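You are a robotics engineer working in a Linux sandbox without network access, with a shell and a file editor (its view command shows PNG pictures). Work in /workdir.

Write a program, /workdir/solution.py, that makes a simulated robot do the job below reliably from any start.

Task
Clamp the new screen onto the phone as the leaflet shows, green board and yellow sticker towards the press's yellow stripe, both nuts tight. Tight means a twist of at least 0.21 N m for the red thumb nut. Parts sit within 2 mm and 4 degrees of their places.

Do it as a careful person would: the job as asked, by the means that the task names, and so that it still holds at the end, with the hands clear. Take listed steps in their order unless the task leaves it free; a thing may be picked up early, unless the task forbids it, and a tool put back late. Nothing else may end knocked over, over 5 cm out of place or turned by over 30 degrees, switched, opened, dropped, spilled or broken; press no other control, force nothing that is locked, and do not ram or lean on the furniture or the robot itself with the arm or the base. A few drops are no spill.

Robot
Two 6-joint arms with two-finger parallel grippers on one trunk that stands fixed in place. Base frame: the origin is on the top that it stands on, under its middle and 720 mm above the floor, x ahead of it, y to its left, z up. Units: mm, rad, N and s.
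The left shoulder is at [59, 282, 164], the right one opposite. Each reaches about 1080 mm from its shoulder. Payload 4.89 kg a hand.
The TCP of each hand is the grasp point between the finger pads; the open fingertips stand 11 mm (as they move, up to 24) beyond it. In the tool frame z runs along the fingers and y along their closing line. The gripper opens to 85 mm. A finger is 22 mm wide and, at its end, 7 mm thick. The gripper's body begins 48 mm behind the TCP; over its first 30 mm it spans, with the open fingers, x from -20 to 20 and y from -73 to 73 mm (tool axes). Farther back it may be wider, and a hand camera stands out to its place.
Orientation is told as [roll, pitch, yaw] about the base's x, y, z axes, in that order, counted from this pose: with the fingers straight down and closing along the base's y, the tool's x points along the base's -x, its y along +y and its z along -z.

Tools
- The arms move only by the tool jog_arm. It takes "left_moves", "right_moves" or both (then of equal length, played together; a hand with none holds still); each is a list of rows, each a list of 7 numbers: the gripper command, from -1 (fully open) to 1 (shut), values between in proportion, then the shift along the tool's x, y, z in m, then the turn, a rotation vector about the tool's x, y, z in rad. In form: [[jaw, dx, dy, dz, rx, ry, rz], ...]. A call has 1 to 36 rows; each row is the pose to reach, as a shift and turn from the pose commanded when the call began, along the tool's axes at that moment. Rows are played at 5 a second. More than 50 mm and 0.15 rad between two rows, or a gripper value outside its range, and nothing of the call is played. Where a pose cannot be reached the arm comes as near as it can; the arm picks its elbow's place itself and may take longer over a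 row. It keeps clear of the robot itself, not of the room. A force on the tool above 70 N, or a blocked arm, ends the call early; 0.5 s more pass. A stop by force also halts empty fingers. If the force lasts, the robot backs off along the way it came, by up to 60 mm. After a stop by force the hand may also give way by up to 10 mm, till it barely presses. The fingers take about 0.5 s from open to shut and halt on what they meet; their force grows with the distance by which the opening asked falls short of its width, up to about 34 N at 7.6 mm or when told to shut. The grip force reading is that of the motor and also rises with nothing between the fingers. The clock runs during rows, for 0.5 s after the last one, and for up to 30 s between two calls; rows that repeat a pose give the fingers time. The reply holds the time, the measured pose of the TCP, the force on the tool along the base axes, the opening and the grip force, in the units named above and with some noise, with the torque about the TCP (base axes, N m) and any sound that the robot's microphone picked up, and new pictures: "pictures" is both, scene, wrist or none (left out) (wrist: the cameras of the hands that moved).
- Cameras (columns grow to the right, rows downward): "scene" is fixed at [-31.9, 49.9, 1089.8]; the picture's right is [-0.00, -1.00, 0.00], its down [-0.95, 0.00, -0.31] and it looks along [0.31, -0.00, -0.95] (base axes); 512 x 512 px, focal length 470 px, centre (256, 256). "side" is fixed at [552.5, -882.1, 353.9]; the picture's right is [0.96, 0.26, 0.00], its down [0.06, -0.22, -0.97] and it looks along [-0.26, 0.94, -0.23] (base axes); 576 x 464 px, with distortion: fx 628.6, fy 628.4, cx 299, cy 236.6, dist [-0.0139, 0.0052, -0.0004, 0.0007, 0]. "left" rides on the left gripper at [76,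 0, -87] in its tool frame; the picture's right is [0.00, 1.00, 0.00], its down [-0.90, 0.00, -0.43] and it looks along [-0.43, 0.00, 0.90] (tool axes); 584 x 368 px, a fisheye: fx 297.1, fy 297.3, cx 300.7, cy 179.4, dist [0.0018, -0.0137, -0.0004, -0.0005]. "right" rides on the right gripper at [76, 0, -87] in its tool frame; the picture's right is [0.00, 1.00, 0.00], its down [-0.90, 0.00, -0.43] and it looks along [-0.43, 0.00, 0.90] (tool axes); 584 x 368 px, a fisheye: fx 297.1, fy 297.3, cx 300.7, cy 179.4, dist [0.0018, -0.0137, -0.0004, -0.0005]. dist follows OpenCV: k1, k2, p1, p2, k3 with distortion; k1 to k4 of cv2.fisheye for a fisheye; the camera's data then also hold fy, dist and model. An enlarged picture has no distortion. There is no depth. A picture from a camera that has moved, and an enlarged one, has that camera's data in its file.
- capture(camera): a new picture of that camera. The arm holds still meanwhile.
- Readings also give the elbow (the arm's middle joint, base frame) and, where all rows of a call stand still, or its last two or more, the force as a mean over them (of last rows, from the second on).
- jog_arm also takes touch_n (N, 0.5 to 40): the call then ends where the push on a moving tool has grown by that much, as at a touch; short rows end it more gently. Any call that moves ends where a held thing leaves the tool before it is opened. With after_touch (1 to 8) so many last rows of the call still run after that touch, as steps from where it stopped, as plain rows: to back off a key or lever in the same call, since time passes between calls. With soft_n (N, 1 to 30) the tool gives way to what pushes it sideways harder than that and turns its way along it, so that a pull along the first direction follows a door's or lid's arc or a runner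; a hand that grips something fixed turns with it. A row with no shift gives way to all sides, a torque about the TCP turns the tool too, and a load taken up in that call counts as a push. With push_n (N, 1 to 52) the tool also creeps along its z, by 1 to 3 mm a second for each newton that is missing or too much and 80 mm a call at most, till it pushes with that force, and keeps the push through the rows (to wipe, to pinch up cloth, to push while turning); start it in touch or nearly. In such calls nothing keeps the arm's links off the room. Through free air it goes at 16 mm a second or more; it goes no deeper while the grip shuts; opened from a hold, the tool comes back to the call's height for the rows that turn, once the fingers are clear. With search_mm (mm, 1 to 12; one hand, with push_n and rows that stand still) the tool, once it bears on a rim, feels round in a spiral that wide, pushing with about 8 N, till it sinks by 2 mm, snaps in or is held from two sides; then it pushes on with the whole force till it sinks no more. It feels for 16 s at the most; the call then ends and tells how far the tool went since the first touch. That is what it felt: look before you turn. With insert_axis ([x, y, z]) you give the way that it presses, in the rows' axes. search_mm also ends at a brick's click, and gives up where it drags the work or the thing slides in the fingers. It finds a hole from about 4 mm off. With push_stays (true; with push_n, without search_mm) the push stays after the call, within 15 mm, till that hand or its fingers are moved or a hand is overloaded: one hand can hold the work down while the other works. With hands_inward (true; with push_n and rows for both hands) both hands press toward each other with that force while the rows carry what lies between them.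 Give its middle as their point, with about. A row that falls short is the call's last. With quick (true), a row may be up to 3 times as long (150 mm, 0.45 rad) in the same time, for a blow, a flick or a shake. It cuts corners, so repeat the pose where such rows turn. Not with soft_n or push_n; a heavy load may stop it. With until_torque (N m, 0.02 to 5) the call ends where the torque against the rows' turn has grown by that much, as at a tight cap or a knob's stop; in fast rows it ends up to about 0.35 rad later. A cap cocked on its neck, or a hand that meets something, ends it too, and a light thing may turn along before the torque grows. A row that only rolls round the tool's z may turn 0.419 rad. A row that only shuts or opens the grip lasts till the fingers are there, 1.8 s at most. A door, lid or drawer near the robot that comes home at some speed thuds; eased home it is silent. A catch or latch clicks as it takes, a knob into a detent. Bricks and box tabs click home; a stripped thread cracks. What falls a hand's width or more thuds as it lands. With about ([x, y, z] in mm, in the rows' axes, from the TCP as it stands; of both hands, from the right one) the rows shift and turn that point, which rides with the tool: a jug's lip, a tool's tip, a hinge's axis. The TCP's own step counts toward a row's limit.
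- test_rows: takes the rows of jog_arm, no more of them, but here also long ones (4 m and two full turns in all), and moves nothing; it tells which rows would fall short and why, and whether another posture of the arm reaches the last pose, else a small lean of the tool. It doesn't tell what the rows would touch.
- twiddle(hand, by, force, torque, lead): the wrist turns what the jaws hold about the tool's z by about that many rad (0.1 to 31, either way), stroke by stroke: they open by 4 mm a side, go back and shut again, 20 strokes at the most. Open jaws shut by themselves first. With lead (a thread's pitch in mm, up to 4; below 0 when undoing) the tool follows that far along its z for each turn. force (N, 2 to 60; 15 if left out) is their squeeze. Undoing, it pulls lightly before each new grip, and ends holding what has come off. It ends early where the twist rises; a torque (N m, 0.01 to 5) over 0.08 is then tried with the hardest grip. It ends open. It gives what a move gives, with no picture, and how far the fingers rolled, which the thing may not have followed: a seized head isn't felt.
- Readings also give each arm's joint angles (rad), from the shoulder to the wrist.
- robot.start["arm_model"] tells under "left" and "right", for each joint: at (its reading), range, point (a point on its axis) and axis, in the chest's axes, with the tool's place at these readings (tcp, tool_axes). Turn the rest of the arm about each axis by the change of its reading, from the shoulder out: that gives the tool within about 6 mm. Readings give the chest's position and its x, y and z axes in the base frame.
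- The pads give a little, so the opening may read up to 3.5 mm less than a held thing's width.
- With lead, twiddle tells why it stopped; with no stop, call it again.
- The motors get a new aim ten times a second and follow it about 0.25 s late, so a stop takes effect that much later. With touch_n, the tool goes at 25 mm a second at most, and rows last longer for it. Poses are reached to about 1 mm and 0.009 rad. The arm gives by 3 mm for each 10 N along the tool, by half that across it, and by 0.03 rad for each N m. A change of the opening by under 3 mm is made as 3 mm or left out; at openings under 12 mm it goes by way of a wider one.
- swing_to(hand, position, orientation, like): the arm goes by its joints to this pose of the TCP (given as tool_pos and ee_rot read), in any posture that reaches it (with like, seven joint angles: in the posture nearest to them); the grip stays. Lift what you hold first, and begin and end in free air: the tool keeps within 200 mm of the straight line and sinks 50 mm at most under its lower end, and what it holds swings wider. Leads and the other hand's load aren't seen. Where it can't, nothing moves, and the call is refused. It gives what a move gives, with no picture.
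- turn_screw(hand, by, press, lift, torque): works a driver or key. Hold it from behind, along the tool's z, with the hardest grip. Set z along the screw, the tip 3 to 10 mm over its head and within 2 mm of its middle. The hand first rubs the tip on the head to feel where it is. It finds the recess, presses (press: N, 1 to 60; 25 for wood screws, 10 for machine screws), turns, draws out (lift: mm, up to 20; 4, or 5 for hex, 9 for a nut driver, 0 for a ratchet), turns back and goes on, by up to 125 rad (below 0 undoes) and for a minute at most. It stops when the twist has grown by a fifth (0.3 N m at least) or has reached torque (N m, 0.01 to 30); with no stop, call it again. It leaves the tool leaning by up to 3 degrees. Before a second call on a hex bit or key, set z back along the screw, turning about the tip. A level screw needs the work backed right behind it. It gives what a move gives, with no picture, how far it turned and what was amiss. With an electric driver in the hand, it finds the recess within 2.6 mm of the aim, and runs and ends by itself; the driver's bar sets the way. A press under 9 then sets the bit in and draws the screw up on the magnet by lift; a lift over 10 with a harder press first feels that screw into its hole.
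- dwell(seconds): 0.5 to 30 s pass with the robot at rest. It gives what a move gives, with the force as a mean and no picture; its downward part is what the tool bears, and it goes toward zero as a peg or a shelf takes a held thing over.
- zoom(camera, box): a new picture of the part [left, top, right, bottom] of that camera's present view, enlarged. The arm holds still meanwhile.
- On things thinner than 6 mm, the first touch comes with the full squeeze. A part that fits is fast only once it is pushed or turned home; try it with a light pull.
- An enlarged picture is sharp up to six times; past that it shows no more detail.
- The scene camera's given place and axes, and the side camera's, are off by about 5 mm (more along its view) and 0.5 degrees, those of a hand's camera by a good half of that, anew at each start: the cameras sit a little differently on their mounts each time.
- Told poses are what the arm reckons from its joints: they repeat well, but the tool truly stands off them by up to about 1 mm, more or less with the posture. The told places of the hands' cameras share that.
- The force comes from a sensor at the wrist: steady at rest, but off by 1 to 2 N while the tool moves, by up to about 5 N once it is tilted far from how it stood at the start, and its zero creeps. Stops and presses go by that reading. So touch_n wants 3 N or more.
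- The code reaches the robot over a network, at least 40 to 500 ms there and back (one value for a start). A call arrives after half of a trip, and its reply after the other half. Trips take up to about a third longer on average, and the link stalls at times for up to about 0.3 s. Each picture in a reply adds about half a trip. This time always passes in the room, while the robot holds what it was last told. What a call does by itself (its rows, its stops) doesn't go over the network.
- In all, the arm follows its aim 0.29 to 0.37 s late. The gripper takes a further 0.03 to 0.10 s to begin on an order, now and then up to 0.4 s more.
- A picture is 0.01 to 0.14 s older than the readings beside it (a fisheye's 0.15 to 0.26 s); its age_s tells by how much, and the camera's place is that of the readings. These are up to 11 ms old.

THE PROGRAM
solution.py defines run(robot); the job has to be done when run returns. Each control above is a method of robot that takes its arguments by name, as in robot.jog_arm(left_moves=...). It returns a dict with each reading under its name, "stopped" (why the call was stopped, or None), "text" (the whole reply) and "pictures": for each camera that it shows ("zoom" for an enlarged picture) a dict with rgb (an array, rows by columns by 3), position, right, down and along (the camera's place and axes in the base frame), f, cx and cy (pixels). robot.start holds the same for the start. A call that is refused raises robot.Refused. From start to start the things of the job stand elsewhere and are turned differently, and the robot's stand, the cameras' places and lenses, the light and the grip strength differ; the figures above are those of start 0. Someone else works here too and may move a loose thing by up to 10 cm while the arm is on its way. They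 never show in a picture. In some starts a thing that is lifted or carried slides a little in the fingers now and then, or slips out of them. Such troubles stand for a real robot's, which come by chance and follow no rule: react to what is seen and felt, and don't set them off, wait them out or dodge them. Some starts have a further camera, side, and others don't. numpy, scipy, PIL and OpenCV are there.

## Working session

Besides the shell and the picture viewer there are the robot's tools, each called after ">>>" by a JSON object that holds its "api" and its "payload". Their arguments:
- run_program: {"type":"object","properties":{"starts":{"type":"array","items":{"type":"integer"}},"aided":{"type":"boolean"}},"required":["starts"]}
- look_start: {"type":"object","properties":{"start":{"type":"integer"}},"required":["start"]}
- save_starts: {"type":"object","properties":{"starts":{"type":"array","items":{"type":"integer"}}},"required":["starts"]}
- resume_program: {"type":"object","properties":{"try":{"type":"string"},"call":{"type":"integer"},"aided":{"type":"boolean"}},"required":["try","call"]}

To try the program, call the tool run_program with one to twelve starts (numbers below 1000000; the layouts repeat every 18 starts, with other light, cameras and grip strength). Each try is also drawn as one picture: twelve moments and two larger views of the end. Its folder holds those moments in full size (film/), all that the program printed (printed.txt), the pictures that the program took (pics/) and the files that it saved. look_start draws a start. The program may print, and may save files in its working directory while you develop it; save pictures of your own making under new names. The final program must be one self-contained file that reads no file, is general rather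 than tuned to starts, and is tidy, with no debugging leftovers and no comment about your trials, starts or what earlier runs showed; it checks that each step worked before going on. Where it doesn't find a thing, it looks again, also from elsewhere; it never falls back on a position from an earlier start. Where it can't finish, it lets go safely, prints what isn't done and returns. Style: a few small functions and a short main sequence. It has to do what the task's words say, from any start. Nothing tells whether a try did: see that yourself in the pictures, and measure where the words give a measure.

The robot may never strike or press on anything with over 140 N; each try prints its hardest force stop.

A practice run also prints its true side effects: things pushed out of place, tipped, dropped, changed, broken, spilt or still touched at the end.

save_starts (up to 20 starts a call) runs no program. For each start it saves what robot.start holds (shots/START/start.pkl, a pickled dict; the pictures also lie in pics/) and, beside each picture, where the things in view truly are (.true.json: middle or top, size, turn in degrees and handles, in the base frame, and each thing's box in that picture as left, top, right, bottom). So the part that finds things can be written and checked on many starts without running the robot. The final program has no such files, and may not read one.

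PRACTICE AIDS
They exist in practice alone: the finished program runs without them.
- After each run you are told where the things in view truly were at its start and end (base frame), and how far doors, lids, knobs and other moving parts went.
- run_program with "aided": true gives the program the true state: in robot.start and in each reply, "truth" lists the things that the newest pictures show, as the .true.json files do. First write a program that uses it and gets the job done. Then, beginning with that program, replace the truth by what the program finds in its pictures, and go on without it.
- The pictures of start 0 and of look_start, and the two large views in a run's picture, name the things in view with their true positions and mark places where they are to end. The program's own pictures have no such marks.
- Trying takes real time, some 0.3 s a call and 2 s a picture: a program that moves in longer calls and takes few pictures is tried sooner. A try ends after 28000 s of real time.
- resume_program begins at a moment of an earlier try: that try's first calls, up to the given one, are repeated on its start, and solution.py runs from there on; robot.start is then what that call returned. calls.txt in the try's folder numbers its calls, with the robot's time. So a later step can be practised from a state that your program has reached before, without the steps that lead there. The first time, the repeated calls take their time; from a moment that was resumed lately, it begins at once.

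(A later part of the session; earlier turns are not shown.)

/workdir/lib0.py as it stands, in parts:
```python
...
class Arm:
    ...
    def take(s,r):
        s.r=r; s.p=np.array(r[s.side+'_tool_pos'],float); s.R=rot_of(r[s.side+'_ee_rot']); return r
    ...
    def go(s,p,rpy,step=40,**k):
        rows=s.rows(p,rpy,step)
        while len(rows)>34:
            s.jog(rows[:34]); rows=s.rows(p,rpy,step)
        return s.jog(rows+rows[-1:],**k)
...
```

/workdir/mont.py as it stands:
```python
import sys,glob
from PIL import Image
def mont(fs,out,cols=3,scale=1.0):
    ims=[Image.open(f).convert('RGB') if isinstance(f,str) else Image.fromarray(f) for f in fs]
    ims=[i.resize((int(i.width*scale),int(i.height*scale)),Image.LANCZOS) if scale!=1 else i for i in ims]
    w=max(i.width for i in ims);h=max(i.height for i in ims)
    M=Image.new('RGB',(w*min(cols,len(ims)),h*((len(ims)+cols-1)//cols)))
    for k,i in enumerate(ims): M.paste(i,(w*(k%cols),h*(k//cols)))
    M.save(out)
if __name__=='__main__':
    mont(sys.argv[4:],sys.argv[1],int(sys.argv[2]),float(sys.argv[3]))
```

View /workdir/v/a.png

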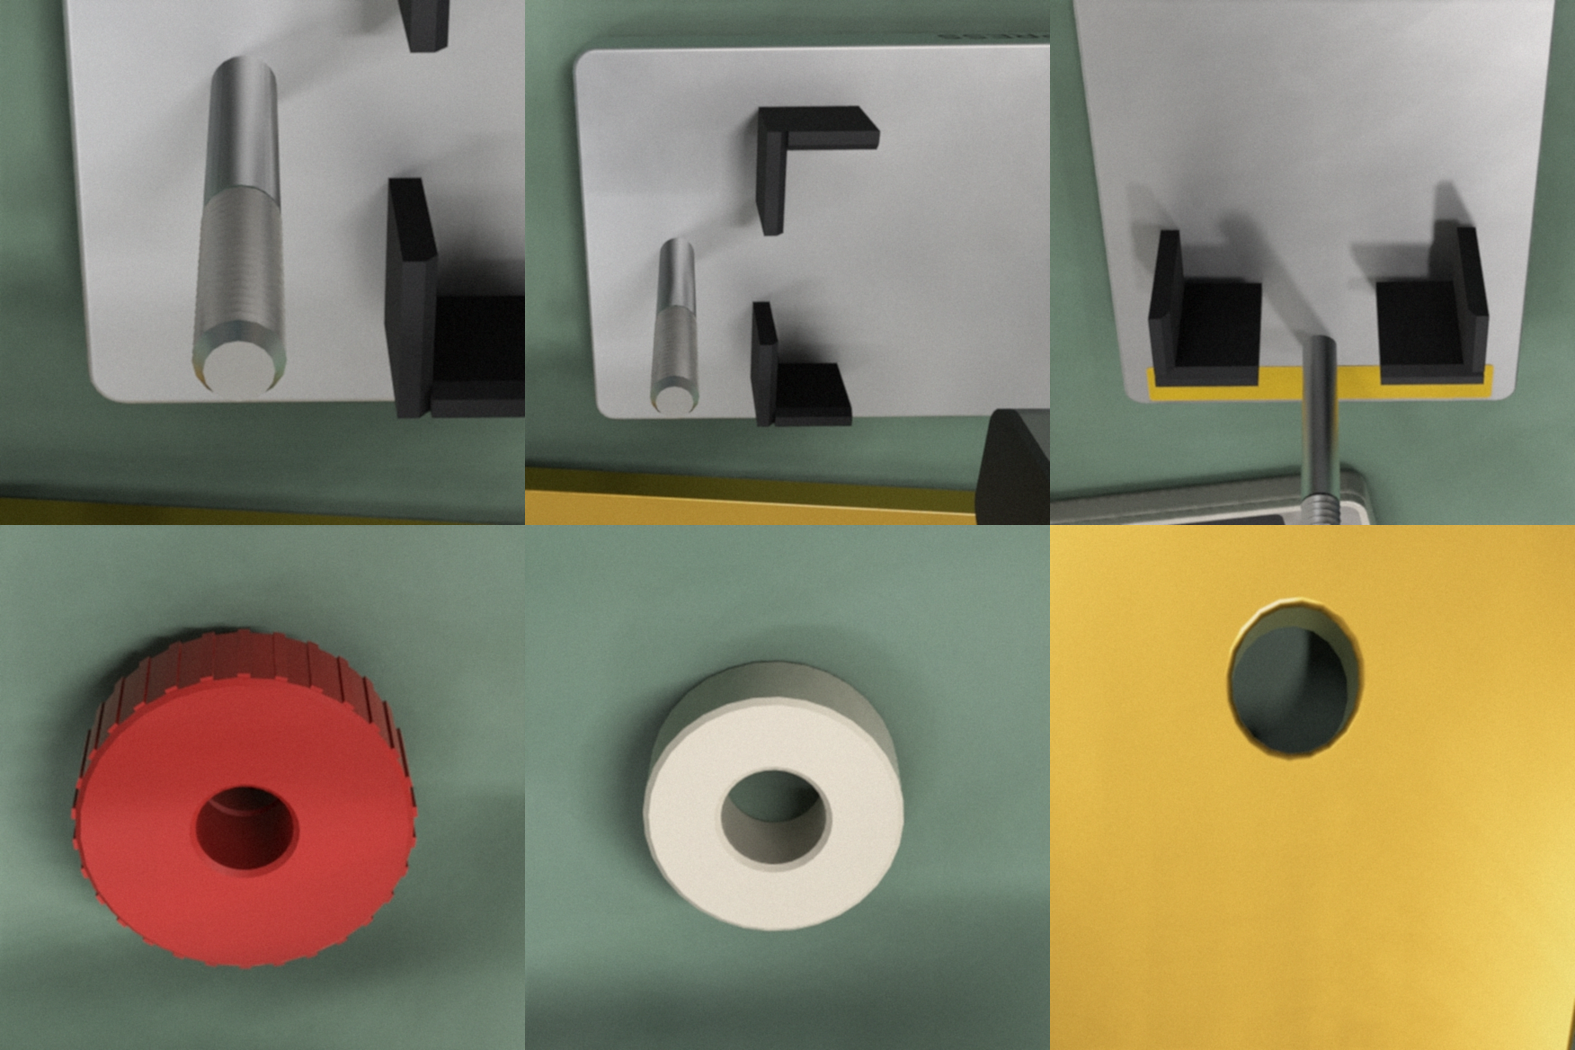

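View /workdir/v/b.png

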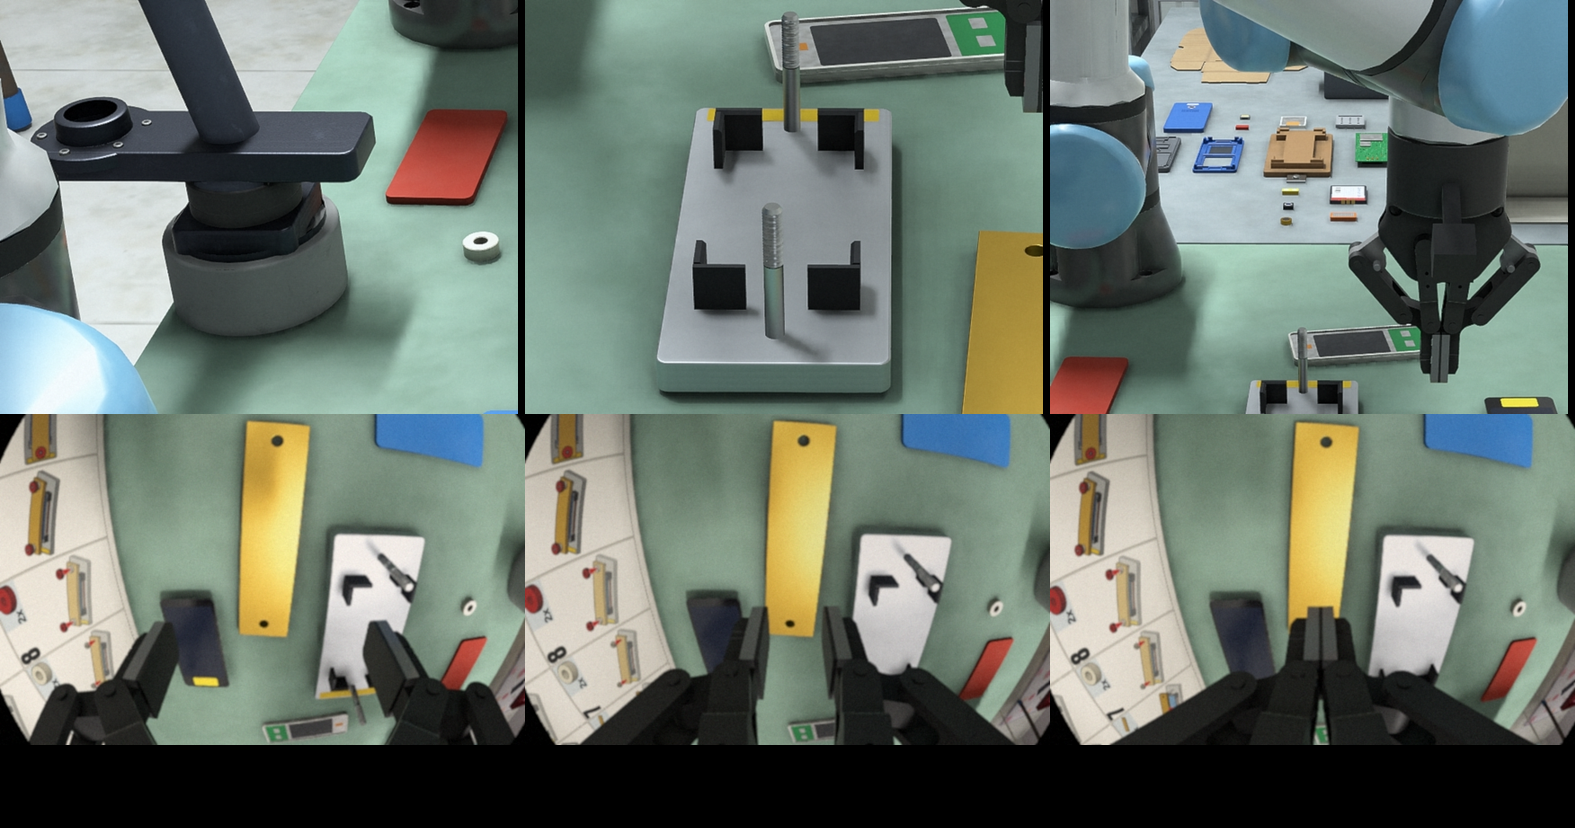

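```bash
cd /workdir; cat > geo.py <<'E'
import numpy as np, pickle, cv2
from scipy.spatial.transform import Rotation as Rot
from scipy.optimize import least_squares
from scipy.ndimage import map_coordinates, gaussian_filter
from mont import mont
def se3(x):
    T=np.eye(4); T[:3,:3]=Rot.from_rotvec(x[3:6]).as_matrix(); T[:3,3]=x[:3]; return T
def camT(p):
    T=np.eye(4); T[:3,:3]=Rot.from_matrix(np.array([p['right'],p['down'],p['along']]).T).as_matrix(); T[:3,3]=p['position']; return T
OFF=0.5
def proj(p,T,P):
    c=P@T[:3,:3].T+T[:3,3]
    return c[:,:2]/c[:,2:]*p['f']+[p['cx']-OFF,p['cy']-OFF]
def box(x0,x1,y0,y1,z0,z1): return np.array([[x,y,z] for x in(x0,x1) for y in (y0,y1) for z in {0:(z0,z1),1:(z0,)}[int(z0 is z1)]],float)
def rrect(l,w,r,zs,c=(0,0),n=5):
    P=[]
    for k,(sx,sy) in enumerate([(1,1),(-1,1),(-1,-1),(1,-1)]):
        for a in np.linspace(0,np.pi/2,n)+k*np.pi/2:
            P.append([c[0]+sx*(l/2-r)+r*np.cos(a),c[1]+sy*(w/2-r)+r*np.sin(a)])
    return np.array([[*p,z] for z in zs for p in P])
def disc(r,zs,c=(0,0),n=32): return np.array([[c[0]+r*np.cos(a),c[1]+r*np.sin(a),z] for z in zs for a in np.arange(n)*2*np.pi/n])
FE={'dark':[-.33,-.33,-.33],'light':[.33,.33,.33],'yellow':[.5,.5,-1],'red':[1,-1,0],'blue':[-1,0,1],'green':[-1,1,0],'any':None}
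def samples(p,T,solids,reach,step=2.0):
    out=[]; rgb=p.setdefault('sm',gaussian_filter(p['rgb'].astype(np.float32),(1,1,0)))
    us=[proj(p,T,V).astype(np.float32) for V,_ in solids]; hs=[cv2.convexHull(u,returnPoints=False)[:,0] for u in us]
    for k,(V,fe) in enumerate(solids):
        if fe is None: continue
        h=hs[k]; I=[];J=[];W=[]
        for i,j in zip(h,np.roll(h,-1)):
            n=max(1,int(np.linalg.norm(V[i]-V[j])/step))
            for t in (np.arange(n)+.5)/n: I.append(i);J.append(j);W.append(t)
        I,J,W=np.array(I),np.array(J),np.array(W)[:,None]
        P=V[I]*(1-W)+V[J]*W; u=proj(p,T,P); d=us[k][J]-us[k][I]; n=np.c_[d[:,1],-d[:,0]]; n/=np.linalg.norm(n,axis=1)[:,None]+1e-9
        depth=(P@T[2,:3]+T[2,3]); sc=p['f']/np.median(depth)
        s=np.arange(-int(reach*sc)-3,int(reach*sc)+4)
        q=u[:,None]+n[:,None]*s[None,:,None]
        pr=np.stack([map_coordinates(rgb[...,c],[q[...,1],q[...,0]],order=1,cval=np.nan) for c in range(3)],-1)
        g=(pr[:,:-2]-pr[:,2:])/2; g=g@FE[fe] if FE[fe] else np.linalg.norm(g,axis=2)/1.7
        ok=~np.isnan(g).any(1); g=np.nan_to_num(g); m=g.argmax(1); ok&=(m>0)&(m<g.shape[1]-1); m=m.clip(1,g.shape[1]-2); r=np.arange(len(m))
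        a,b,c=g[r,m-1],g[r,m],g[r,m+1]; off=s[1:-1][m]+.5*(a-c)/np.minimum(a-2*b+c,-1e-6); ok&=b>3
        for k2,(V2,fe2) in enumerate(solids):
            if k2!=k and (fe2 is None or fe2=='dark'):
                ok&=np.array([cv2.pointPolygonTest(us[k2][hs[k2]],tuple(map(float,x)),True)<-1.0*sc for x in u])
        out.append((k,I[ok],J[ok],W[ok],(u+n*off[:,None])[ok],n[ok],sc))
    return out
def fit(views,model,x0,sig,reaches=(5,3,1.5,1),verbose=True):
    x=np.array(x0,float); sig=np.array(sig,float)
    for reach in reaches:
        sol,Ts=model(x); S=[samples(p,T,sol,reach) for p,T in zip(views,Ts)]
        def res(x):
            sol,Ts=model(x); R=[]
            for p,T,ss in zip(views,Ts,S):
                for k,I,J,W,u,n,sc in ss:
                    V=sol[k][0]; R.append(((proj(p,T,V[I]*(1-W)+V[J]*W)-u)*n).sum(1)/sc)
            return np.r_[np.concatenate(R),0.1*(x-x0)/sig]
        o=least_squares(res,x,loss='cauchy',f_scale=reach/6,x_scale=sig,max_nfev=15); x=o.x
        if verbose: print(reach,len(o.fun),'med',np.median(abs(o.fun)).round(3))
    return x,S
def draw(p,T,sol,ss=(),k=1):
    im=cv2.resize(p['rgb'],None,fx=k,fy=k,interpolation=cv2.INTER_CUBIC).copy()
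    for V,_ in sol:
        u=(proj(p,T,V).astype(np.float32)+.5)*k-.5; cv2.polylines(im,[(cv2.convexHull(u)*16).astype(np.int32)],True,(255,0,255),1,cv2.LINE_AA,4)
    return im
E
cat > m1.py <<'E'
from geo import *
log=pickle.load(open('runs/004_start17/log.pkl','rb'))
views=[z for l in log[:8] for z in l['zs']]
G=dict(zp=15,L=214,W=92,a=64.6,b=29.6,t=4,la=45,lb=11,zb=37,ch=2,s=84,s0=94,s1=104,sw=40,zs=75,rs=2.8)
names=list(G)
def press(g):
    zp=g['zp']
    sol=[(rrect(g['L'],g['W'],5,[zp-0.3]),'light'),(box(g['s0'],g['s1'],-g['sw'],g['sw'],zp,zp),'yellow')]
    a,b,t,zb,ch=g['a'],g['b'],g['t'],g['zb'],g['ch']
    for sx in(1,-1):
        for sy in (1,-1):
            A=np.r_[box(a,a+t,g['lb'],b+t,zp,zb-ch),box(a+ch,a+t,g['lb'],b+t,zb,zb)]*[sx,sy,1]
            B=np.r_[box(g['la'],a+t,b,b+t,zp,zb-ch),box(g['la'],a+t,b+ch,b+t,zb,zb)]*[sx,sy,1]
            sol+=[(A,'dark'),(B,'dark')]
        sol.append((disc(4,[zp,73.5],(sx*g['s'],0)),None))
    return sol
def model(x):
    g=dict(zip(names,x[12:])); P=se3([272,60,0,0,0,np.pi/2])@se3(x[:6]); D=se3(x[6:12])
    return press(g),[np.linalg.inv(camT(p)@D)@P for p in views]
x0=np.r_[np.zeros(12),list(G.values())]
sig=np.r_[5,5,.001,.003,.003,.05,3,3,3,.01,.01,.01,[2.]*len(G)]; sig[12]=.001
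x,S=fit(views,model,x0,sig,(6,4,2,1,1))
print(x[:12].round(4)); print({n:round(float(v),2) for n,v in zip(names,x[12:])})
sol,Ts=model(x)
mont([draw(views[i],Ts[i],sol) for i in (0,1,3,12,13,16)],'v/a.png',3,0.9)
pickle.dump(x,open('m1.pkl','wb'))
E
time python3 m1.py
```

```text
6 4912 med 0.151
4 4948 med 0.112
2 4977 med 0.104
1 4939 med 0.096
1 4938 med 0.096
[-1.5559e+00 -6.8770e-01  0.0000e+00 -4.4000e-03 -1.7000e-03  4.0000e-04
  1.2190e-01 -1.1395e+00  8.7208e+00  1.6000e-03 -3.1000e-03  5.8000e-03]
{'zp': 15.0, 'L': 213.32, 'W': 91.26, 'a': 64.65, 'b': 29.58, 't': 3.9, 'la': 47.65, 'lb': 12.64, 'zb': 34.95, 'ch': 1.47, 's': 84.0, 's0': 93.3, 's1': 105.04, 'sw': 39.9, 'zs': 75.0, 'rs': 2.8}
real	0m15.204s
user	0m12.501s
sys	0m0.696s
```

View /workdir/v/a.png

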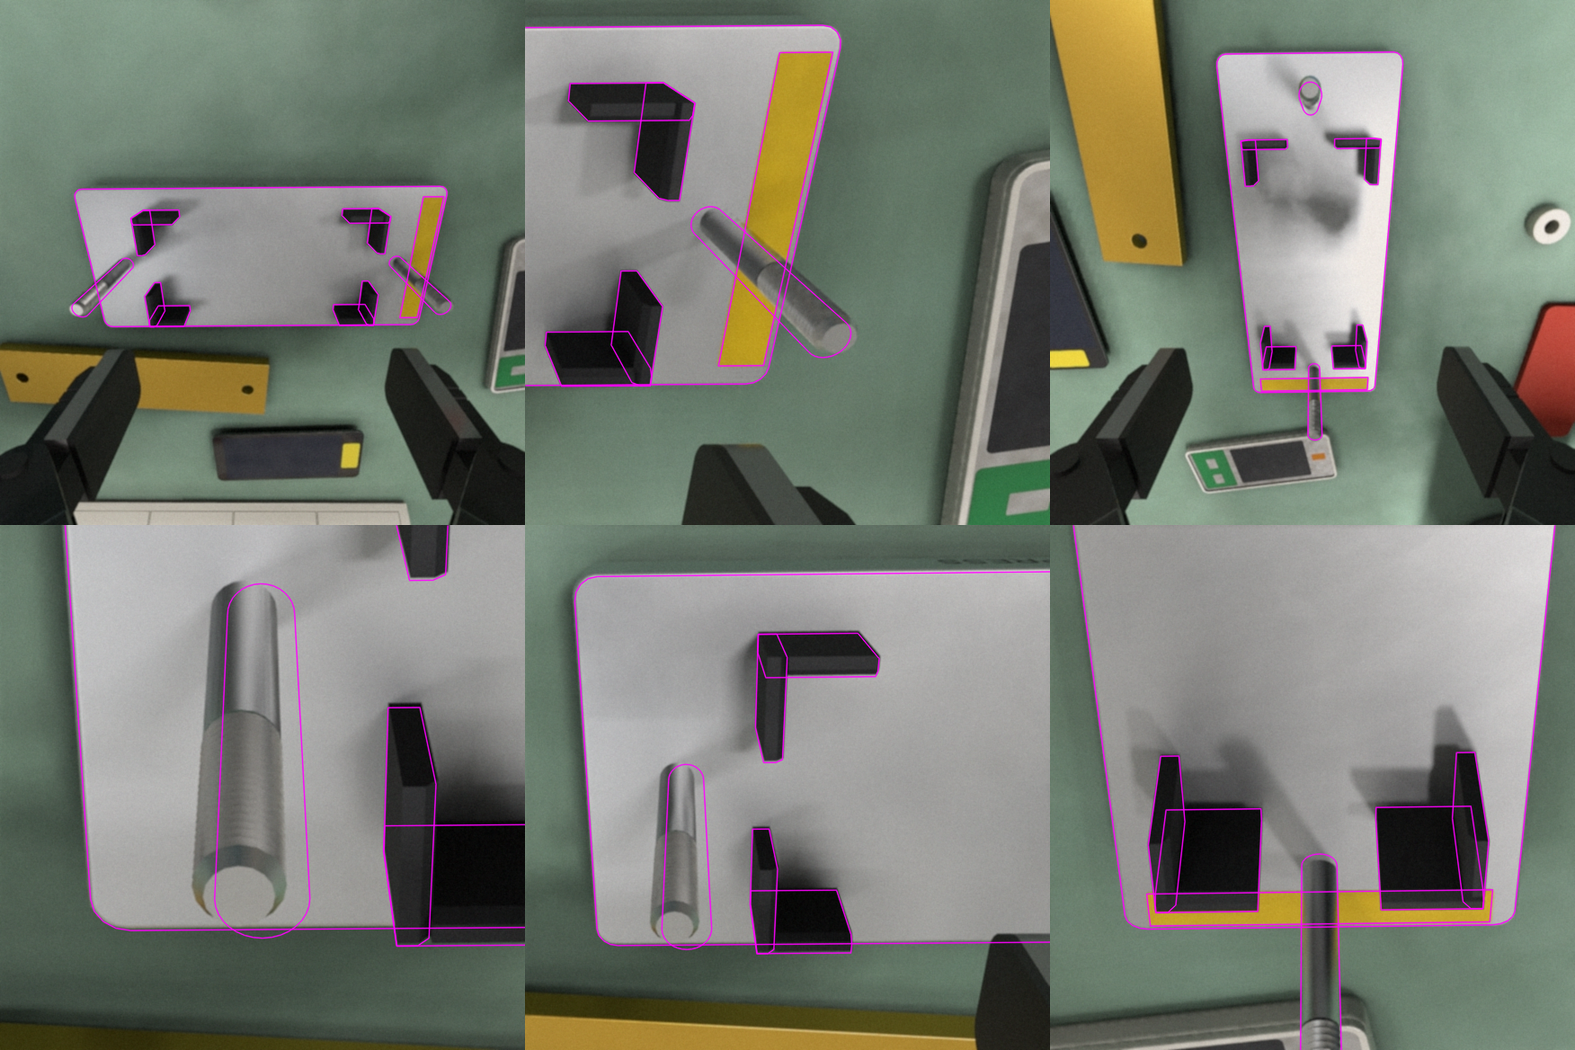

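```bash
cd /workdir; cat > m2.py <<'E'
from geo import *
import geo,sys
geo.OFF=float(sys.argv[1])
log=pickle.load(open('runs/004_start17/log.pkl','rb'))
views=[z for l in log[:8] for z in l['zs']]
nb=len(views); views+=log[10]['zs']
G=dict(zp=14,L=213.3,W=91.3,a=64.6,b=29.6,t=4,la=47.6,lb=12.6,zb=34,ch=1.5,s=86,s0=93,s1=105,sw=40,zs=74,rs=2.8,R=4,bx=373,by=-37,ba=-95,h=86,rh=4.8,bl=202,bw=50,zbar=10)
names=list(G)
P0=se3([272,60,0,0,0,np.pi/2])
def press(g):
    zp=g['zp']
    sol=[(rrect(g['L'],g['W'],5,[zp-0.3]),'light'),(box(g['s0'],g['s1'],-g['sw'],g['sw'],zp,zp),'yellow')]
    a,b,t,zb,ch=g['a'],g['b'],g['t'],g['zb'],g['ch']
    for sx in(1,-1):
        for sy in (1,-1):
            A=np.r_[box(a,a+t,g['lb'],b+t,zp,zb-ch),box(a+ch,a+t,g['lb'],b+t,zb,zb)]*[sx,sy,1]
            B=np.r_[box(g['la'],a+t,b,b+t,zp,zb-ch),box(g['la'],a+t,b+ch,b+t,zb,zb)]*[sx,sy,1]
            sol+=[(A,'dark'),(B,'dark')]
        sol.append((disc(g['R'],[zp,g['zs']-1.5],(sx*g['s'],0)),'any'))
        sol.append((disc(g['rs'],[g['zs']],(sx*g['s'],0)),'any'))
    B=np.linalg.inv(P0)@se3([g['bx'],g['by'],0,0,0,np.radians(g['ba'])])
    z=g['zbar']
    for V,f in [(box(-g['bl']/2,g['bl']/2,-g['bw']/2,g['bw']/2,z,z),'red'),(disc(g['rh'],[z],(g['h'],0)),'dark'),(disc(g['rh'],[z],(-g['h'],0)),'dark')]:
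        sol.append((V@B[:3,:3].T+B[:3,3],f))
    return sol
def model(x):
    g=dict(zip(names,x[12:])); P=P0@se3(x[:6]); D=se3(x[6:12])
    return press(g),[np.linalg.inv(camT(p)@D)@P for p in views]
x0=np.r_[pickle.load(open('m1.pkl','rb'))[:12],list(G.values())]; x0[8]+=1
sig=np.r_[5,5,.001,.003,.003,.05,3,3,3,.01,.01,.01,[2.]*len(G)]; sig[-1]=.001
x,S=fit(views,model,x0,sig,(3,1.5,1,.6,.6))
print(x[:12].round(4)); print({n:round(float(v),2) for n,v in zip(names,x[12:])})
sol,Ts=model(x)
mont([draw(views[i],Ts[i],sol) for i in (0,1,17,12,14,18)],'v/a.png',3,0.9)
for p,T,ss in zip(views,Ts,S):
    r=np.concatenate([((proj(p,T,sol[k][0][I]*(1-W)+sol[k][0][J]*W)-u)*n).sum(1)/sc for k,I,J,W,u,n,sc in ss]); print(round(float(np.median(abs(r))),3),end=' ')
E
python3 m2.py 0 & python3 m2.py 0.5 > /tmp/o5; wait; echo; cat /tmp/o5
```

```text
3 9022 med 0.132
1.5 8880 med 0.115
1 8850 med 0.109
0.6 8747 med 0.103
0.6 8760 med 0.103
[-1.5369e+00 -6.8970e-01  0.0000e+00 -3.2000e-03 -9.0000e-04 -1.1000e-03
  2.5130e-01 -3.1960e-01  7.5141e+00  1.8000e-03 -3.0000e-03  7.2000e-03]
{'zp': 16.48, 'L': 213.17, 'W': 91.2, 'a': 64.59, 'b': 29.55, 't': 3.93, 'la': 47.61, 'lb': 12.62, 'zb': 36.37, 'ch': 1.58, 's': 86.05, 's0': 93.19, 's1': 104.98, 'sw': 39.9, 'zs': 75.13, 'rs': 3.03, 'R': 3.91, 'bx': 372.74, 'by': -37.55, 'ba': -94.51, 'h': 86.21, 'rh': 4.55, 'bl': 202.5, 'bw': 50.12, 'zbar': 10.0}
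0.096 0.056 0.116 0.125 0.05 0.101 0.152 0.238 0.195 0.102 0.079 0.056 0.15 0.179 0.077 0.114 0.063 0.226 0.09 
3 9034 med 0.129
1.5 8872 med 0.115
1 8859 med 0.108
0.6 8752 med 0.101
0.6 8742 med 0.101
[-1.5593e+00 -6.9640e-01  0.0000e+00 -3.9000e-03 -1.0000e-03 -4.0000e-04
  2.0510e-01 -6.0740e-01  7.8241e+00  1.9000e-03 -3.5000e-03  6.3000e-03]
{'zp': 16.1, 'L': 213.19, 'W': 91.2, 'a': 64.62, 'b': 29.56, 't': 3.92, 'la': 47.64, 'lb': 12.61, 'zb': 35.98, 'ch': 1.57, 's': 86.07, 's0': 93.25, 's1': 105.01, 'sw': 39.91, 'zs': 74.78, 'rs': 3.03, 'R': 3.91, 'bx': 372.62, 'by': -37.36, 'ba': -94.48, 'h': 85.92, 'rh': 4.65, 'bl': 202.12, 'bw': 50.0, 'zbar': 10.0}
0.136 0.048 0.056 0.091 0.062 0.12 0.162 0.144 0.159 0.095 0.085 0.061 0.139 0.247 0.081 0.114 0.07 0.326 0.109 
```

View /workdir/v/a.png

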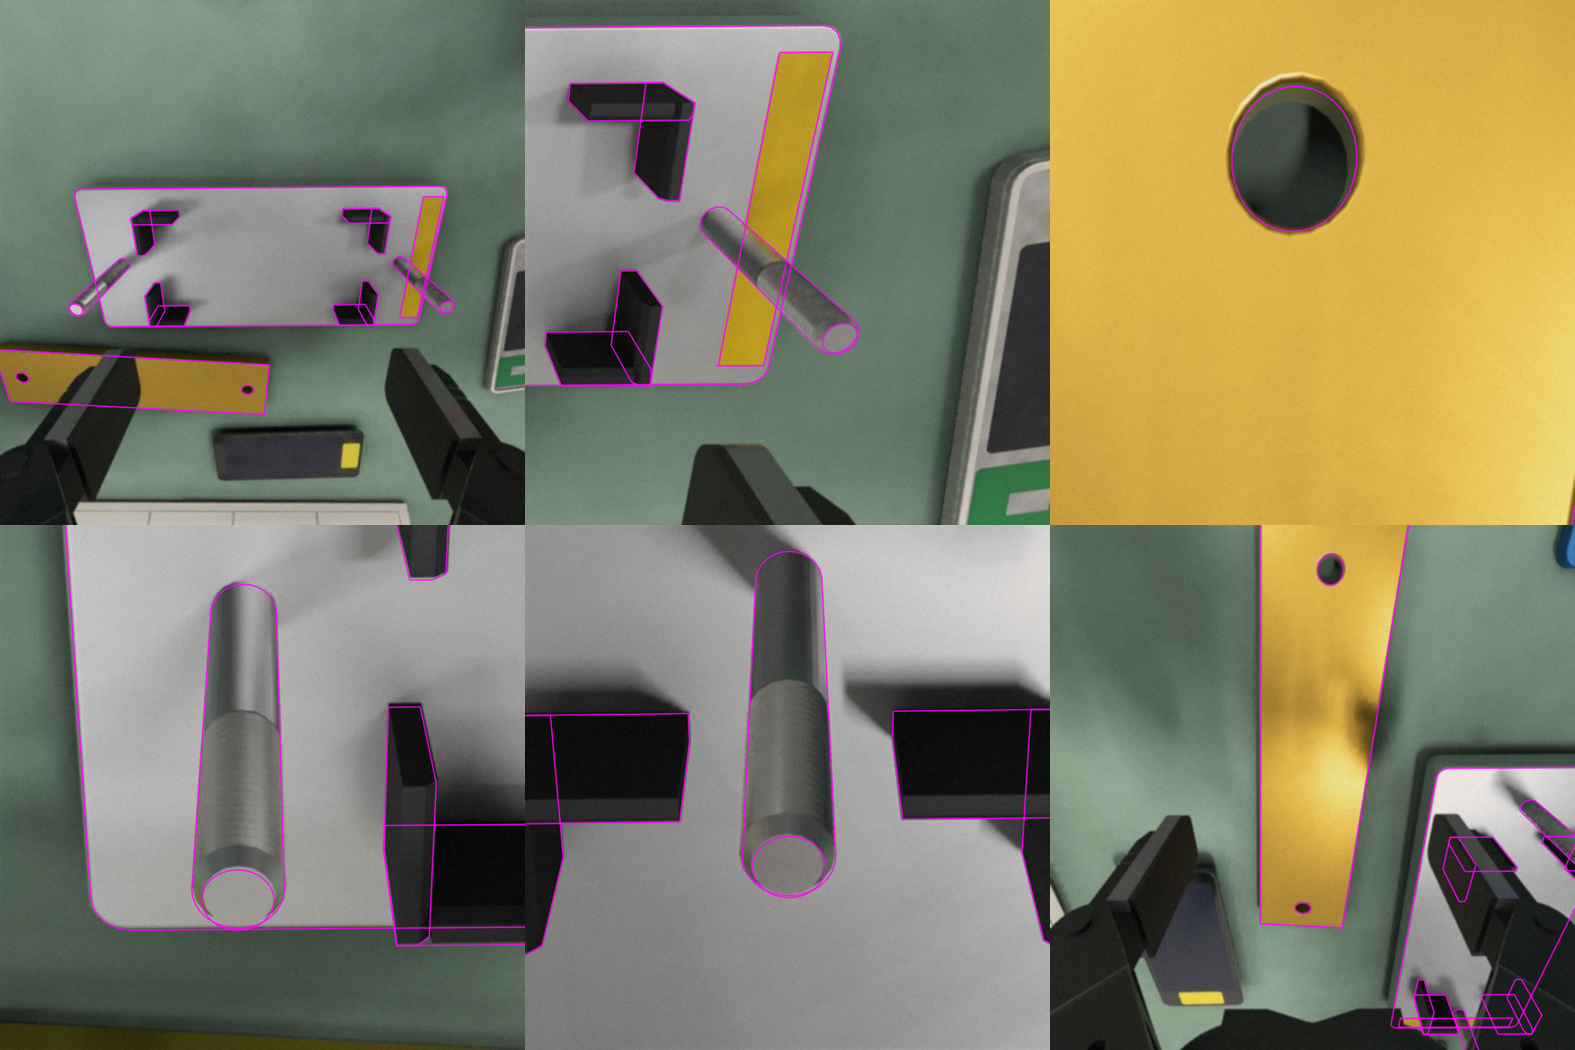

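```bash
cd /workdir; cat lib0.py > solution.py; cat >> solution.py <<'E'
def arc(a,az0,az1,r,z):
    s=1 if a.side=='left' else -1
    for az in np.linspace(az0,az1,6):
        t=np.radians(az); d=np.array([np.cos(t),np.sin(t)]); n=np.array([np.sin(t),-np.cos(t)])
        p=r*d+138*n
        res=a.go([60+p[0],s*(420+p[1]),z],[0,0,s*t])
        if res['stopped']: print(res['text'])
def run(robot):
    import time
    L=Arm(robot,'left'); R=Arm(robot,'right')
    for a in (L,R):
        a.take(robot.dwell(seconds=.5)); a.go([a.p[0],a.p[1],360],[0,0,0])
        arc(a,0,150,330,360)
        print(a.r[a.side+'_joint angles'],a.p)
    robot.capture(camera='scene');robot.capture(camera='side');robot.capture(camera='left');robot.capture(camera='right')
    arc(R,150,-20,330,360)
    for p,y in [([42,244,20],162),([42,244,20],-18),([58,215,20],-20),([58,215,20],160),([174,305,20],120),([153,288,20],43),([153,288,20],223),([204,342,20],120),([195,366,20],159),([195,366,20],-21),([220,395,20],129),([91,39,20],180),([91,39,20],225),([91,39,20],135),([94,-58,20],84),([94,-58,20],-96),([60,-30,20],0)]:
        R.go([250,100,200],[0,0,1.57]) if abs(R.p[2]-200)>5 else 0
        rows=R.rows([p[0],p[1],150],[0,0,np.radians(y)],1e9,1e9)+R.rows(p,[0,0,np.radians(y)],1e9,1e9)
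        print(p,y,robot.test_rows(right_moves=[[float(x) for x in r] for r in rows])['text'])
    for p,y in [([272,60,120],1.57),([272,-26,100],0),([272,146,100],0.5)]:
        for k in range(4):
            r=R.go(p,[0,0,y]); print(k,R.p-p,np.array(r['right_ee_rot'])-[0,0,y],r['time'])
        r=R.take(robot.dwell(seconds=1));print('d',R.p-p,np.array(r['right_ee_rot'])-[0,0,y],r['time'])
    R.go([272,146,130],[0,0,0]);R.go([290,-130,130],[0,0,0])
    for w in (85,72,58,44,30,22,0):
        R.jaw=1-2*w/85
        R.go([305,-150,32],[0,0,0]); R.go([305,-150,32],[0,0,0])
        r=R.go([305,-150,5],[0,0,0],step=1,touch_n=3)
        print(w,r['right_gripper_width'],R.p,r['right_contact_force'],r['stopped'],r['time'])
        r=R.take(robot.dwell(seconds=.5)); print('   ',R.p,r['right_contact_force'])
        R.go([305,-150,32],[0,0,0])
    R.go([272,-65,32],[0,0,0]);R.go([240,-65,30],[0,0,0])
    r=R.go([240,-30,30],[0,0,0],step=1.2,touch_n=25); print(r['text'])
    R.go([240,-70,30],[0,0,0]);R.go([240,-70,130],[0,0,0]);R.jaw=-1;R.go([272,60,130],[0,0,0],pictures='wrist')
E
```

```text
(no output)
```

>>> {"api": "run_program", "payload": {"starts": [17]}}

```text
start 17: the program ran to its end; ended at 161 s after 102 calls; force stops 1, the hardest at 70 N; side effects: none; picture: runs/005_start17/film.png
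truly, at the start (base frame, mm): red press pad middle [81.0, 165.0, 3.0], turned 88.0 degrees; white phone body middle [320.0, 259.0, 4.0], turned -171.0 degrees; new phone screen middle [454.0, 82.0, 10.0], turned -88.0 degrees; blue press pad middle [218.0, -153.0, 3.0], turned 0.0 degrees; gold pressure bar middle [373.0, -37.0, 5.0], turned -95.0 degrees; white collar middle [176.0, -234.0, 5.0], turned 42.0 degrees; white collar middle [124.0, 43.0, 5.0], turned -21.0 degrees; red thumb nut middle [467.0, -206.0, 8.0], turned -51.0 degrees; red thumb nut middle [369.0, -200.0, 8.0], turned 36.0 degrees; small white monitor middle [505.0, -385.0, 43.0], turned -90.0 degrees; black thumb nut middle [423.0, -280.0, 8.0], turned -90.0 degrees; screen press leaflet middle [623.0, -11.0, 133.0], turned -91.0 degrees; short orange spacer middle [430.0, -357.0, 10.0], turned -90.0 degrees; black thumb nut middle [365.0, -280.0, 8.0], turned -90.0 degrees; monitor rest middle [505.0, -385.0, 9.0], turned -90.0 degrees; long black spacer middle [430.0, -425.0, 28.0], turned -90.0 degrees
truly, at the end (base frame, mm): red press pad middle [81.0, 165.0, 3.0], turned 88.0 degrees; white phone body middle [320.0, 259.0, 4.0], turned -171.0 degrees; new phone screen middle [454.0, 82.0, 10.0], turned -88.0 degrees; blue press pad middle [218.0, -153.0, 3.0], turned 0.0 degrees; gold pressure bar middle [373.0, -37.0, 5.0], turned -95.0 degrees; white collar middle [176.0, -234.0, 5.0], turned 42.0 degrees; white collar middle [124.0, 43.0, 5.0], turned -21.0 degrees; red thumb nut middle [467.0, -206.0, 8.0], turned -51.0 degrees; red thumb nut middle [369.0, -200.0, 8.0], turned 36.0 degrees; screen press middle [270.0, 66.0, 37.0], turned -91.0 degrees; screen press leaflet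 middle [623.0, -11.0, 133.0], turned -91.0 degrees; gold board clamp middle [250.0, -280.0, 4.0], turned -90.0 degrees; gold board clamp middle [305.0, -280.0, 4.0], turned -90.0 degrees; black thumb nut middle [365.0, -280.0, 8.0], turned -90.0 degrees; black thumb nut middle [423.0, -280.0, 8.0], turned -90.0 degrees
7] [1.1, -0.9, 1.2] stopped in row 19 (right hand): the force on the tool changed by as much as was asked; the commanded pose now lies on the row's line, as far along as the tool got 102.2
    [ 305.1 -149.5   15.7] [0.7, -0.7, 1.2]
58 58.4 [ 304.9 -149.9   19.6] [0.5, -0.4, 1.2] stopped in row 15 (right hand): the force on the tool changed by as much as was asked; the commanded pose now lies on the row's line, as far along as the tool got 111.2
    [ 304.9 -149.9   19.6] [0.1, -0.5, 0.9]
44 44.4 [ 305.  -150.1   22. ] [0.5, 0.2, 0.5] stopped in row 12 (right hand): the force on the tool changed by as much as was asked; the commanded pose now lies on the row's line, as far along as the tool got 119.7
    [ 305.  -150.1   22. ] [0.2, -0.1, 0.5]
30 30.4 [ 304.9 -150.1   23.9] [0.6, -0.1, 1.2] stopped in row 11 (right hand): the force on the tool changed by as much as was asked; the commanded pose now lies on the row's line, as far along as the tool got 127.9
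    [ 304.9 -150.1   23.9] [0.8, -0.2, 1.1]
22 22.4 [ 305.2 -150.    24.3] [0.7, 0.0, 0.8] stopped in row 11 (right hand): the force on the tool changed by as much as was asked; the commanded pose now lies on the row's line, as far along as the tool got 136.0
    [ 305.2 -150.    24.3] [0.4, -0.1, 0.6]
0 0.0 [ 304.8 -150.1   23.9] [0.7, -0.3, 1.0] stopped in row 10 (right hand): the force on the tool changed by as much as was asked; the commanded pose now lies on the row's line, as far along as the tool got 144.8
    [ 304.8 -150.1   23.9] [0.8, -0.4, 0.6]
time: 154.5
left_tool_pos: [-156.4, 703.8, 359.2]
left_ee_rot: [0.002, 0.002, 2.618]
left_contact_force: [0.5, 0.2, -0.2]
left_torque: [-0.04, 0.08, -0.01]
left_gripper_width: 85.0
left_grip_force: 0.0
left_joint angles: [-2.606, -0.382, 0.0, 1.843, 1.459, 1.573, 0.012]
left_elbow: [200.1, 344.8, 558.0]
right_tool_pos: [239.3, -52.6, 31.1]
right_ee_rot: [-0.012, 0.002, -0.004]
right_contact_force: [0.5, -0.6, -0.1]
right_torque: [0.07, 0.08, -0.01]
right_gripper_width: 0.0
right_grip_force: 15.8
right_joint angles: [0.787, 0.122, 0.0, 2.368, 2.48, 1.578, 0.792]
right_elbow: [92.1, -378.1, 585.9]
right joints allow a turn about the tool's z of: [2.269, -3.84]
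chest position: [0.0, -0.2, 163.8]
chest axes: [[1.0, 0.0, 0.0], [0.0, 1.0, 0.0], [0.0, 0.0, 1.0]]
stops so far: 1, the hardest at 70 N
stopped in row 17 (right hand): the force on the tool changed by as much as was asked; the commanded pose now lies on the row's line, as far along as the tool got
```

```bash
cd /workdir; cat runs/005_start17/printed.txt; ls runs/005_start17/pics
```

```text
[-2.608, -0.38, 0.0, 1.843, 1.459, 1.571, 0.01] [-156.9  703.6  359.2]
[-2.608, -0.38, 0.0, 1.84, 1.454, 1.571, 0.014] [-156.5 -703.3  359.9]
[42, 244, 20] 162 every row is in reach
[42, 244, 20] -18 every row is in reach
[58, 215, 20] -20 every row is in reach
[58, 215, 20] 160 every row is in reach
[174, 305, 20] 120 every row is in reach
[153, 288, 20] 43 right hand would fall short: row 2 (row 2: the arm would meet the robot's body; short by 30.0 mm and 0.0 rad; no clear posture reaches the last pose from here; it does with the tool turned by [0.017, 0.524, 0.0] rad about the base axes)
[153, 288, 20] 223 right hand would fall short: row 2 (row 2: the arm would meet the robot's body; short by 30.0 mm and 0.0 rad; no clear posture reaches the last pose from here; it does with the tool turned by [0.384, 0.367, 0.0] rad about the base axes)
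[204, 342, 20] 120 every row is in reach
[195, 366, 20] 159 every row is in reach
[195, 366, 20] -21 right hand would fall short: row 1, 2 (row 1: the arm would meet the other arm; short by 9.0 mm and 0.07 rad; no clear posture reaches the last pose from here; it does with the tool turned by [0.192, 0.489, 0.0] rad about the base axes)
[220, 395, 20] 129 every row is in reach
[91, 39, 20] 180 every row is in reach
[91, 39, 20] 225 every row is in reach
[91, 39, 20] 135 right hand would fall short: row 2 (row 2: the arm would meet the robot's body; short by 42.0 mm and 0.0 rad; no clear posture reaches the last pose from here)
[94, -58, 20] 84 every row is in reach
[94, -58, 20] -96 right hand would fall short: row 1, 2 (row 1: joint 6 at its end (1 is at the shoulder); short by 35.0 mm and 0.489 rad; another posture of the arm reaches the last pose)
[60, -30, 20] 0 right hand would fall short: row 2 (row 2: the arm would meet the robot's body; short by 130.0 mm and 0.0 rad; no clear posture reaches the last pose from here; it does with the tool turned by [0.0, 0.524, 0.0] rad about the base axes)
0 [ 0.4 -0.1 -0.1] [-0.002  0.001  0.004] 55.8
1 [ 0.5 -0.1 -0.1] [-0.002  0.001  0.004] 57.1
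2 [-0.5 -0.3 -0.1] [-0.002 -0.007 -0.005] 58.5
3 [ 0.6  0.3 -0.1] [0.004 0.    0.004] 59.8
d [0.7 0.2 0. ] [0.004 0.    0.004] 61.5
0 [ 0.1 -0.1  0.6] [ 0.002 -0.002 -0.005] 65.2
1 [ 0.1  0.1 -0.6] [-0.009 -0.002  0.005] 66.6
2 [-0.6  0.   0.1] [ 0.     0.007 -0.004] 68.0
3 [0.1 0.1 0.2] [ 0.    -0.002  0.005] 69.3
d [0.  0.1 0.2] [ 0.    -0.002  0.005] 71.0
0 [0.4 0.3 0.6] [ 0.005 -0.002 -0.004] 73.1
1 [0.5 0.1 0.6] [-0.002  0.002  0.004] 74.5
2 [-0.5 -0.1 -0.5] [-0.002  0.002 -0.004] 75.9
3 [ 0.3 -0.1  0.5] [ 0.005 -0.002  0.005] 77.2
d [ 0.3 -0.1  0.5] [ 0.005 -0.002  0.005] 78.9
85 85.0 [ 305.1 -149.6   10.8] [1.0, -0.4, 1.7] stopped in row 24 (right hand): the force on the tool changed by as much as was asked; the commanded pose now lies on the row's line, as far along as the tool got 92.3
    [ 305.  -149.5   10.8] [1.1, -0.2, 1.5]
72 72.4 [ 305.  -149.5   15.7] [1.1, -0.9, 1.2] stopped in row 19 (right hand): the force on the tool changed by as much as was asked; the commanded pose now lies on the row's line, as far along as the tool got 102.2
    [ 305.1 -149.5   15.7] [0.7, -0.7, 1.2]
58 58.4 [ 304.9 -149.9   19.6] [0.5, -0.4, 1.2] stopped in row 15 (right hand): the force on the tool changed by as much as was asked; the commanded pose now lies on the row's line, as far along as the tool got 111.2
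    [ 304.9 -149.9   19.6] [0.1, -0.5, 0.9]
44 44.4 [ 305.  -150.1   22. ] [0.5, 0.2, 0.5] stopped in row 12 (right hand): the force on the tool changed by as much as was asked; the commanded pose now lies on the row's line, as far along as the tool got 119.7
    [ 305.  -150.1   22. ] [0.2, -0.1, 0.5]
30 30.4 [ 304.9 -150.1   23.9] [0.6, -0.1, 1.2] stopped in row 11 (right hand): the force on the tool changed by as much as was asked; the commanded pose now lies on the row's line, as far along as the tool got 127.9
    [ 304.9 -150.1   23.9] [0.8, -0.2, 1.1]
22 22.4 [ 305.2 -150.    24.3] [0.7, 0.0, 0.8] stopped in row 11 (right hand): the force on the tool changed by as much as was asked; the commanded pose now lies on the row's line, as far along as the tool got 136.0
    [ 305.2 -150.    24.3] [0.4, -0.1, 0.6]
0 0.0 [ 304.8 -150.1   23.9] [0.7, -0.3, 1.0] stopped in row 10 (right hand): the force on the tool changed by as much as was asked; the commanded pose now lies on the row's line, as far along as the tool got 144.8
    [ 304.8 -150.1   23.9] [0.8, -0.4, 0.6]
time: 154.5
left_tool_pos: [-156.4, 703.8, 359.2]
left_ee_rot: [0.002, 0.002, 2.618]
left_contact_force: [0.5, 0.2, -0.2]
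left_torque: [-0.04, 0.08, -0.01]
left_gripper_width: 85.0
left_grip_force: 0.0
left_joint angles: [-2.606, -0.382, 0.0, 1.843, 1.459, 1.573, 0.012]
left_elbow: [200.1, 344.8, 558.0]
right_tool_pos: [239.3, -52.6, 31.1]
right_ee_rot: [-0.012, 0.002, -0.004]
right_contact_force: [0.5, -0.6, -0.1]
right_torque: [0.07, 0.08, -0.01]
right_gripper_width: 0.0
right_grip_force: 15.8
right_joint angles: [0.787, 0.122, 0.0, 2.368, 2.48, 1.578, 0.792]
right_elbow: [92.1, -378.1, 585.9]
right joints allow a turn about the tool's z of: [2.269, -3.84]
chest position: [0.0, -0.2, 163.8]
chest axes: [[1.0, 0.0, 0.0], [0.0, 1.0, 0.0], [0.0, 0.0, 1.0]]
stops so far: 1, the hardest at 70 N
stopped in row 17 (right hand): the force on the tool changed by as much as was asked; the commanded pose now lies on the row's line, as far along as the tool got
000_left.json
000_left.png
000_right.json
000_right.png
000_scene.json
000_scene.png
000_side.json
000_side.png
022_scene.json
022_scene.png
023_side.json
023_side.png
024_left.json
024_left.png
025_right.json
025_right.png
125_right.json
125_right.png
```

```bash
cd /workdir; tail -14 runs/005_start17/calls.txt; P=runs/005_start17/pics; python3 mont.py v/a.png 2 1 $P/022_scene.png $P/023_side.png $P/024_left.png $P/025_right.png
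```

```text
89 136.0 s jog_arm
90 137.2 s dwell
91 138.6 s jog_arm
92 140.7 s jog_arm
93 142.1 s jog_arm
94 144.8 s jog_arm
95 146.2 s dwell
96 147.5 s jog_arm
97 149.1 s jog_arm
98 150.5 s jog_arm
99 154.5 s jog_arm
100 155.8 s jog_arm
101 157.7 s jog_arm
102 160.7 s jog_arm
```

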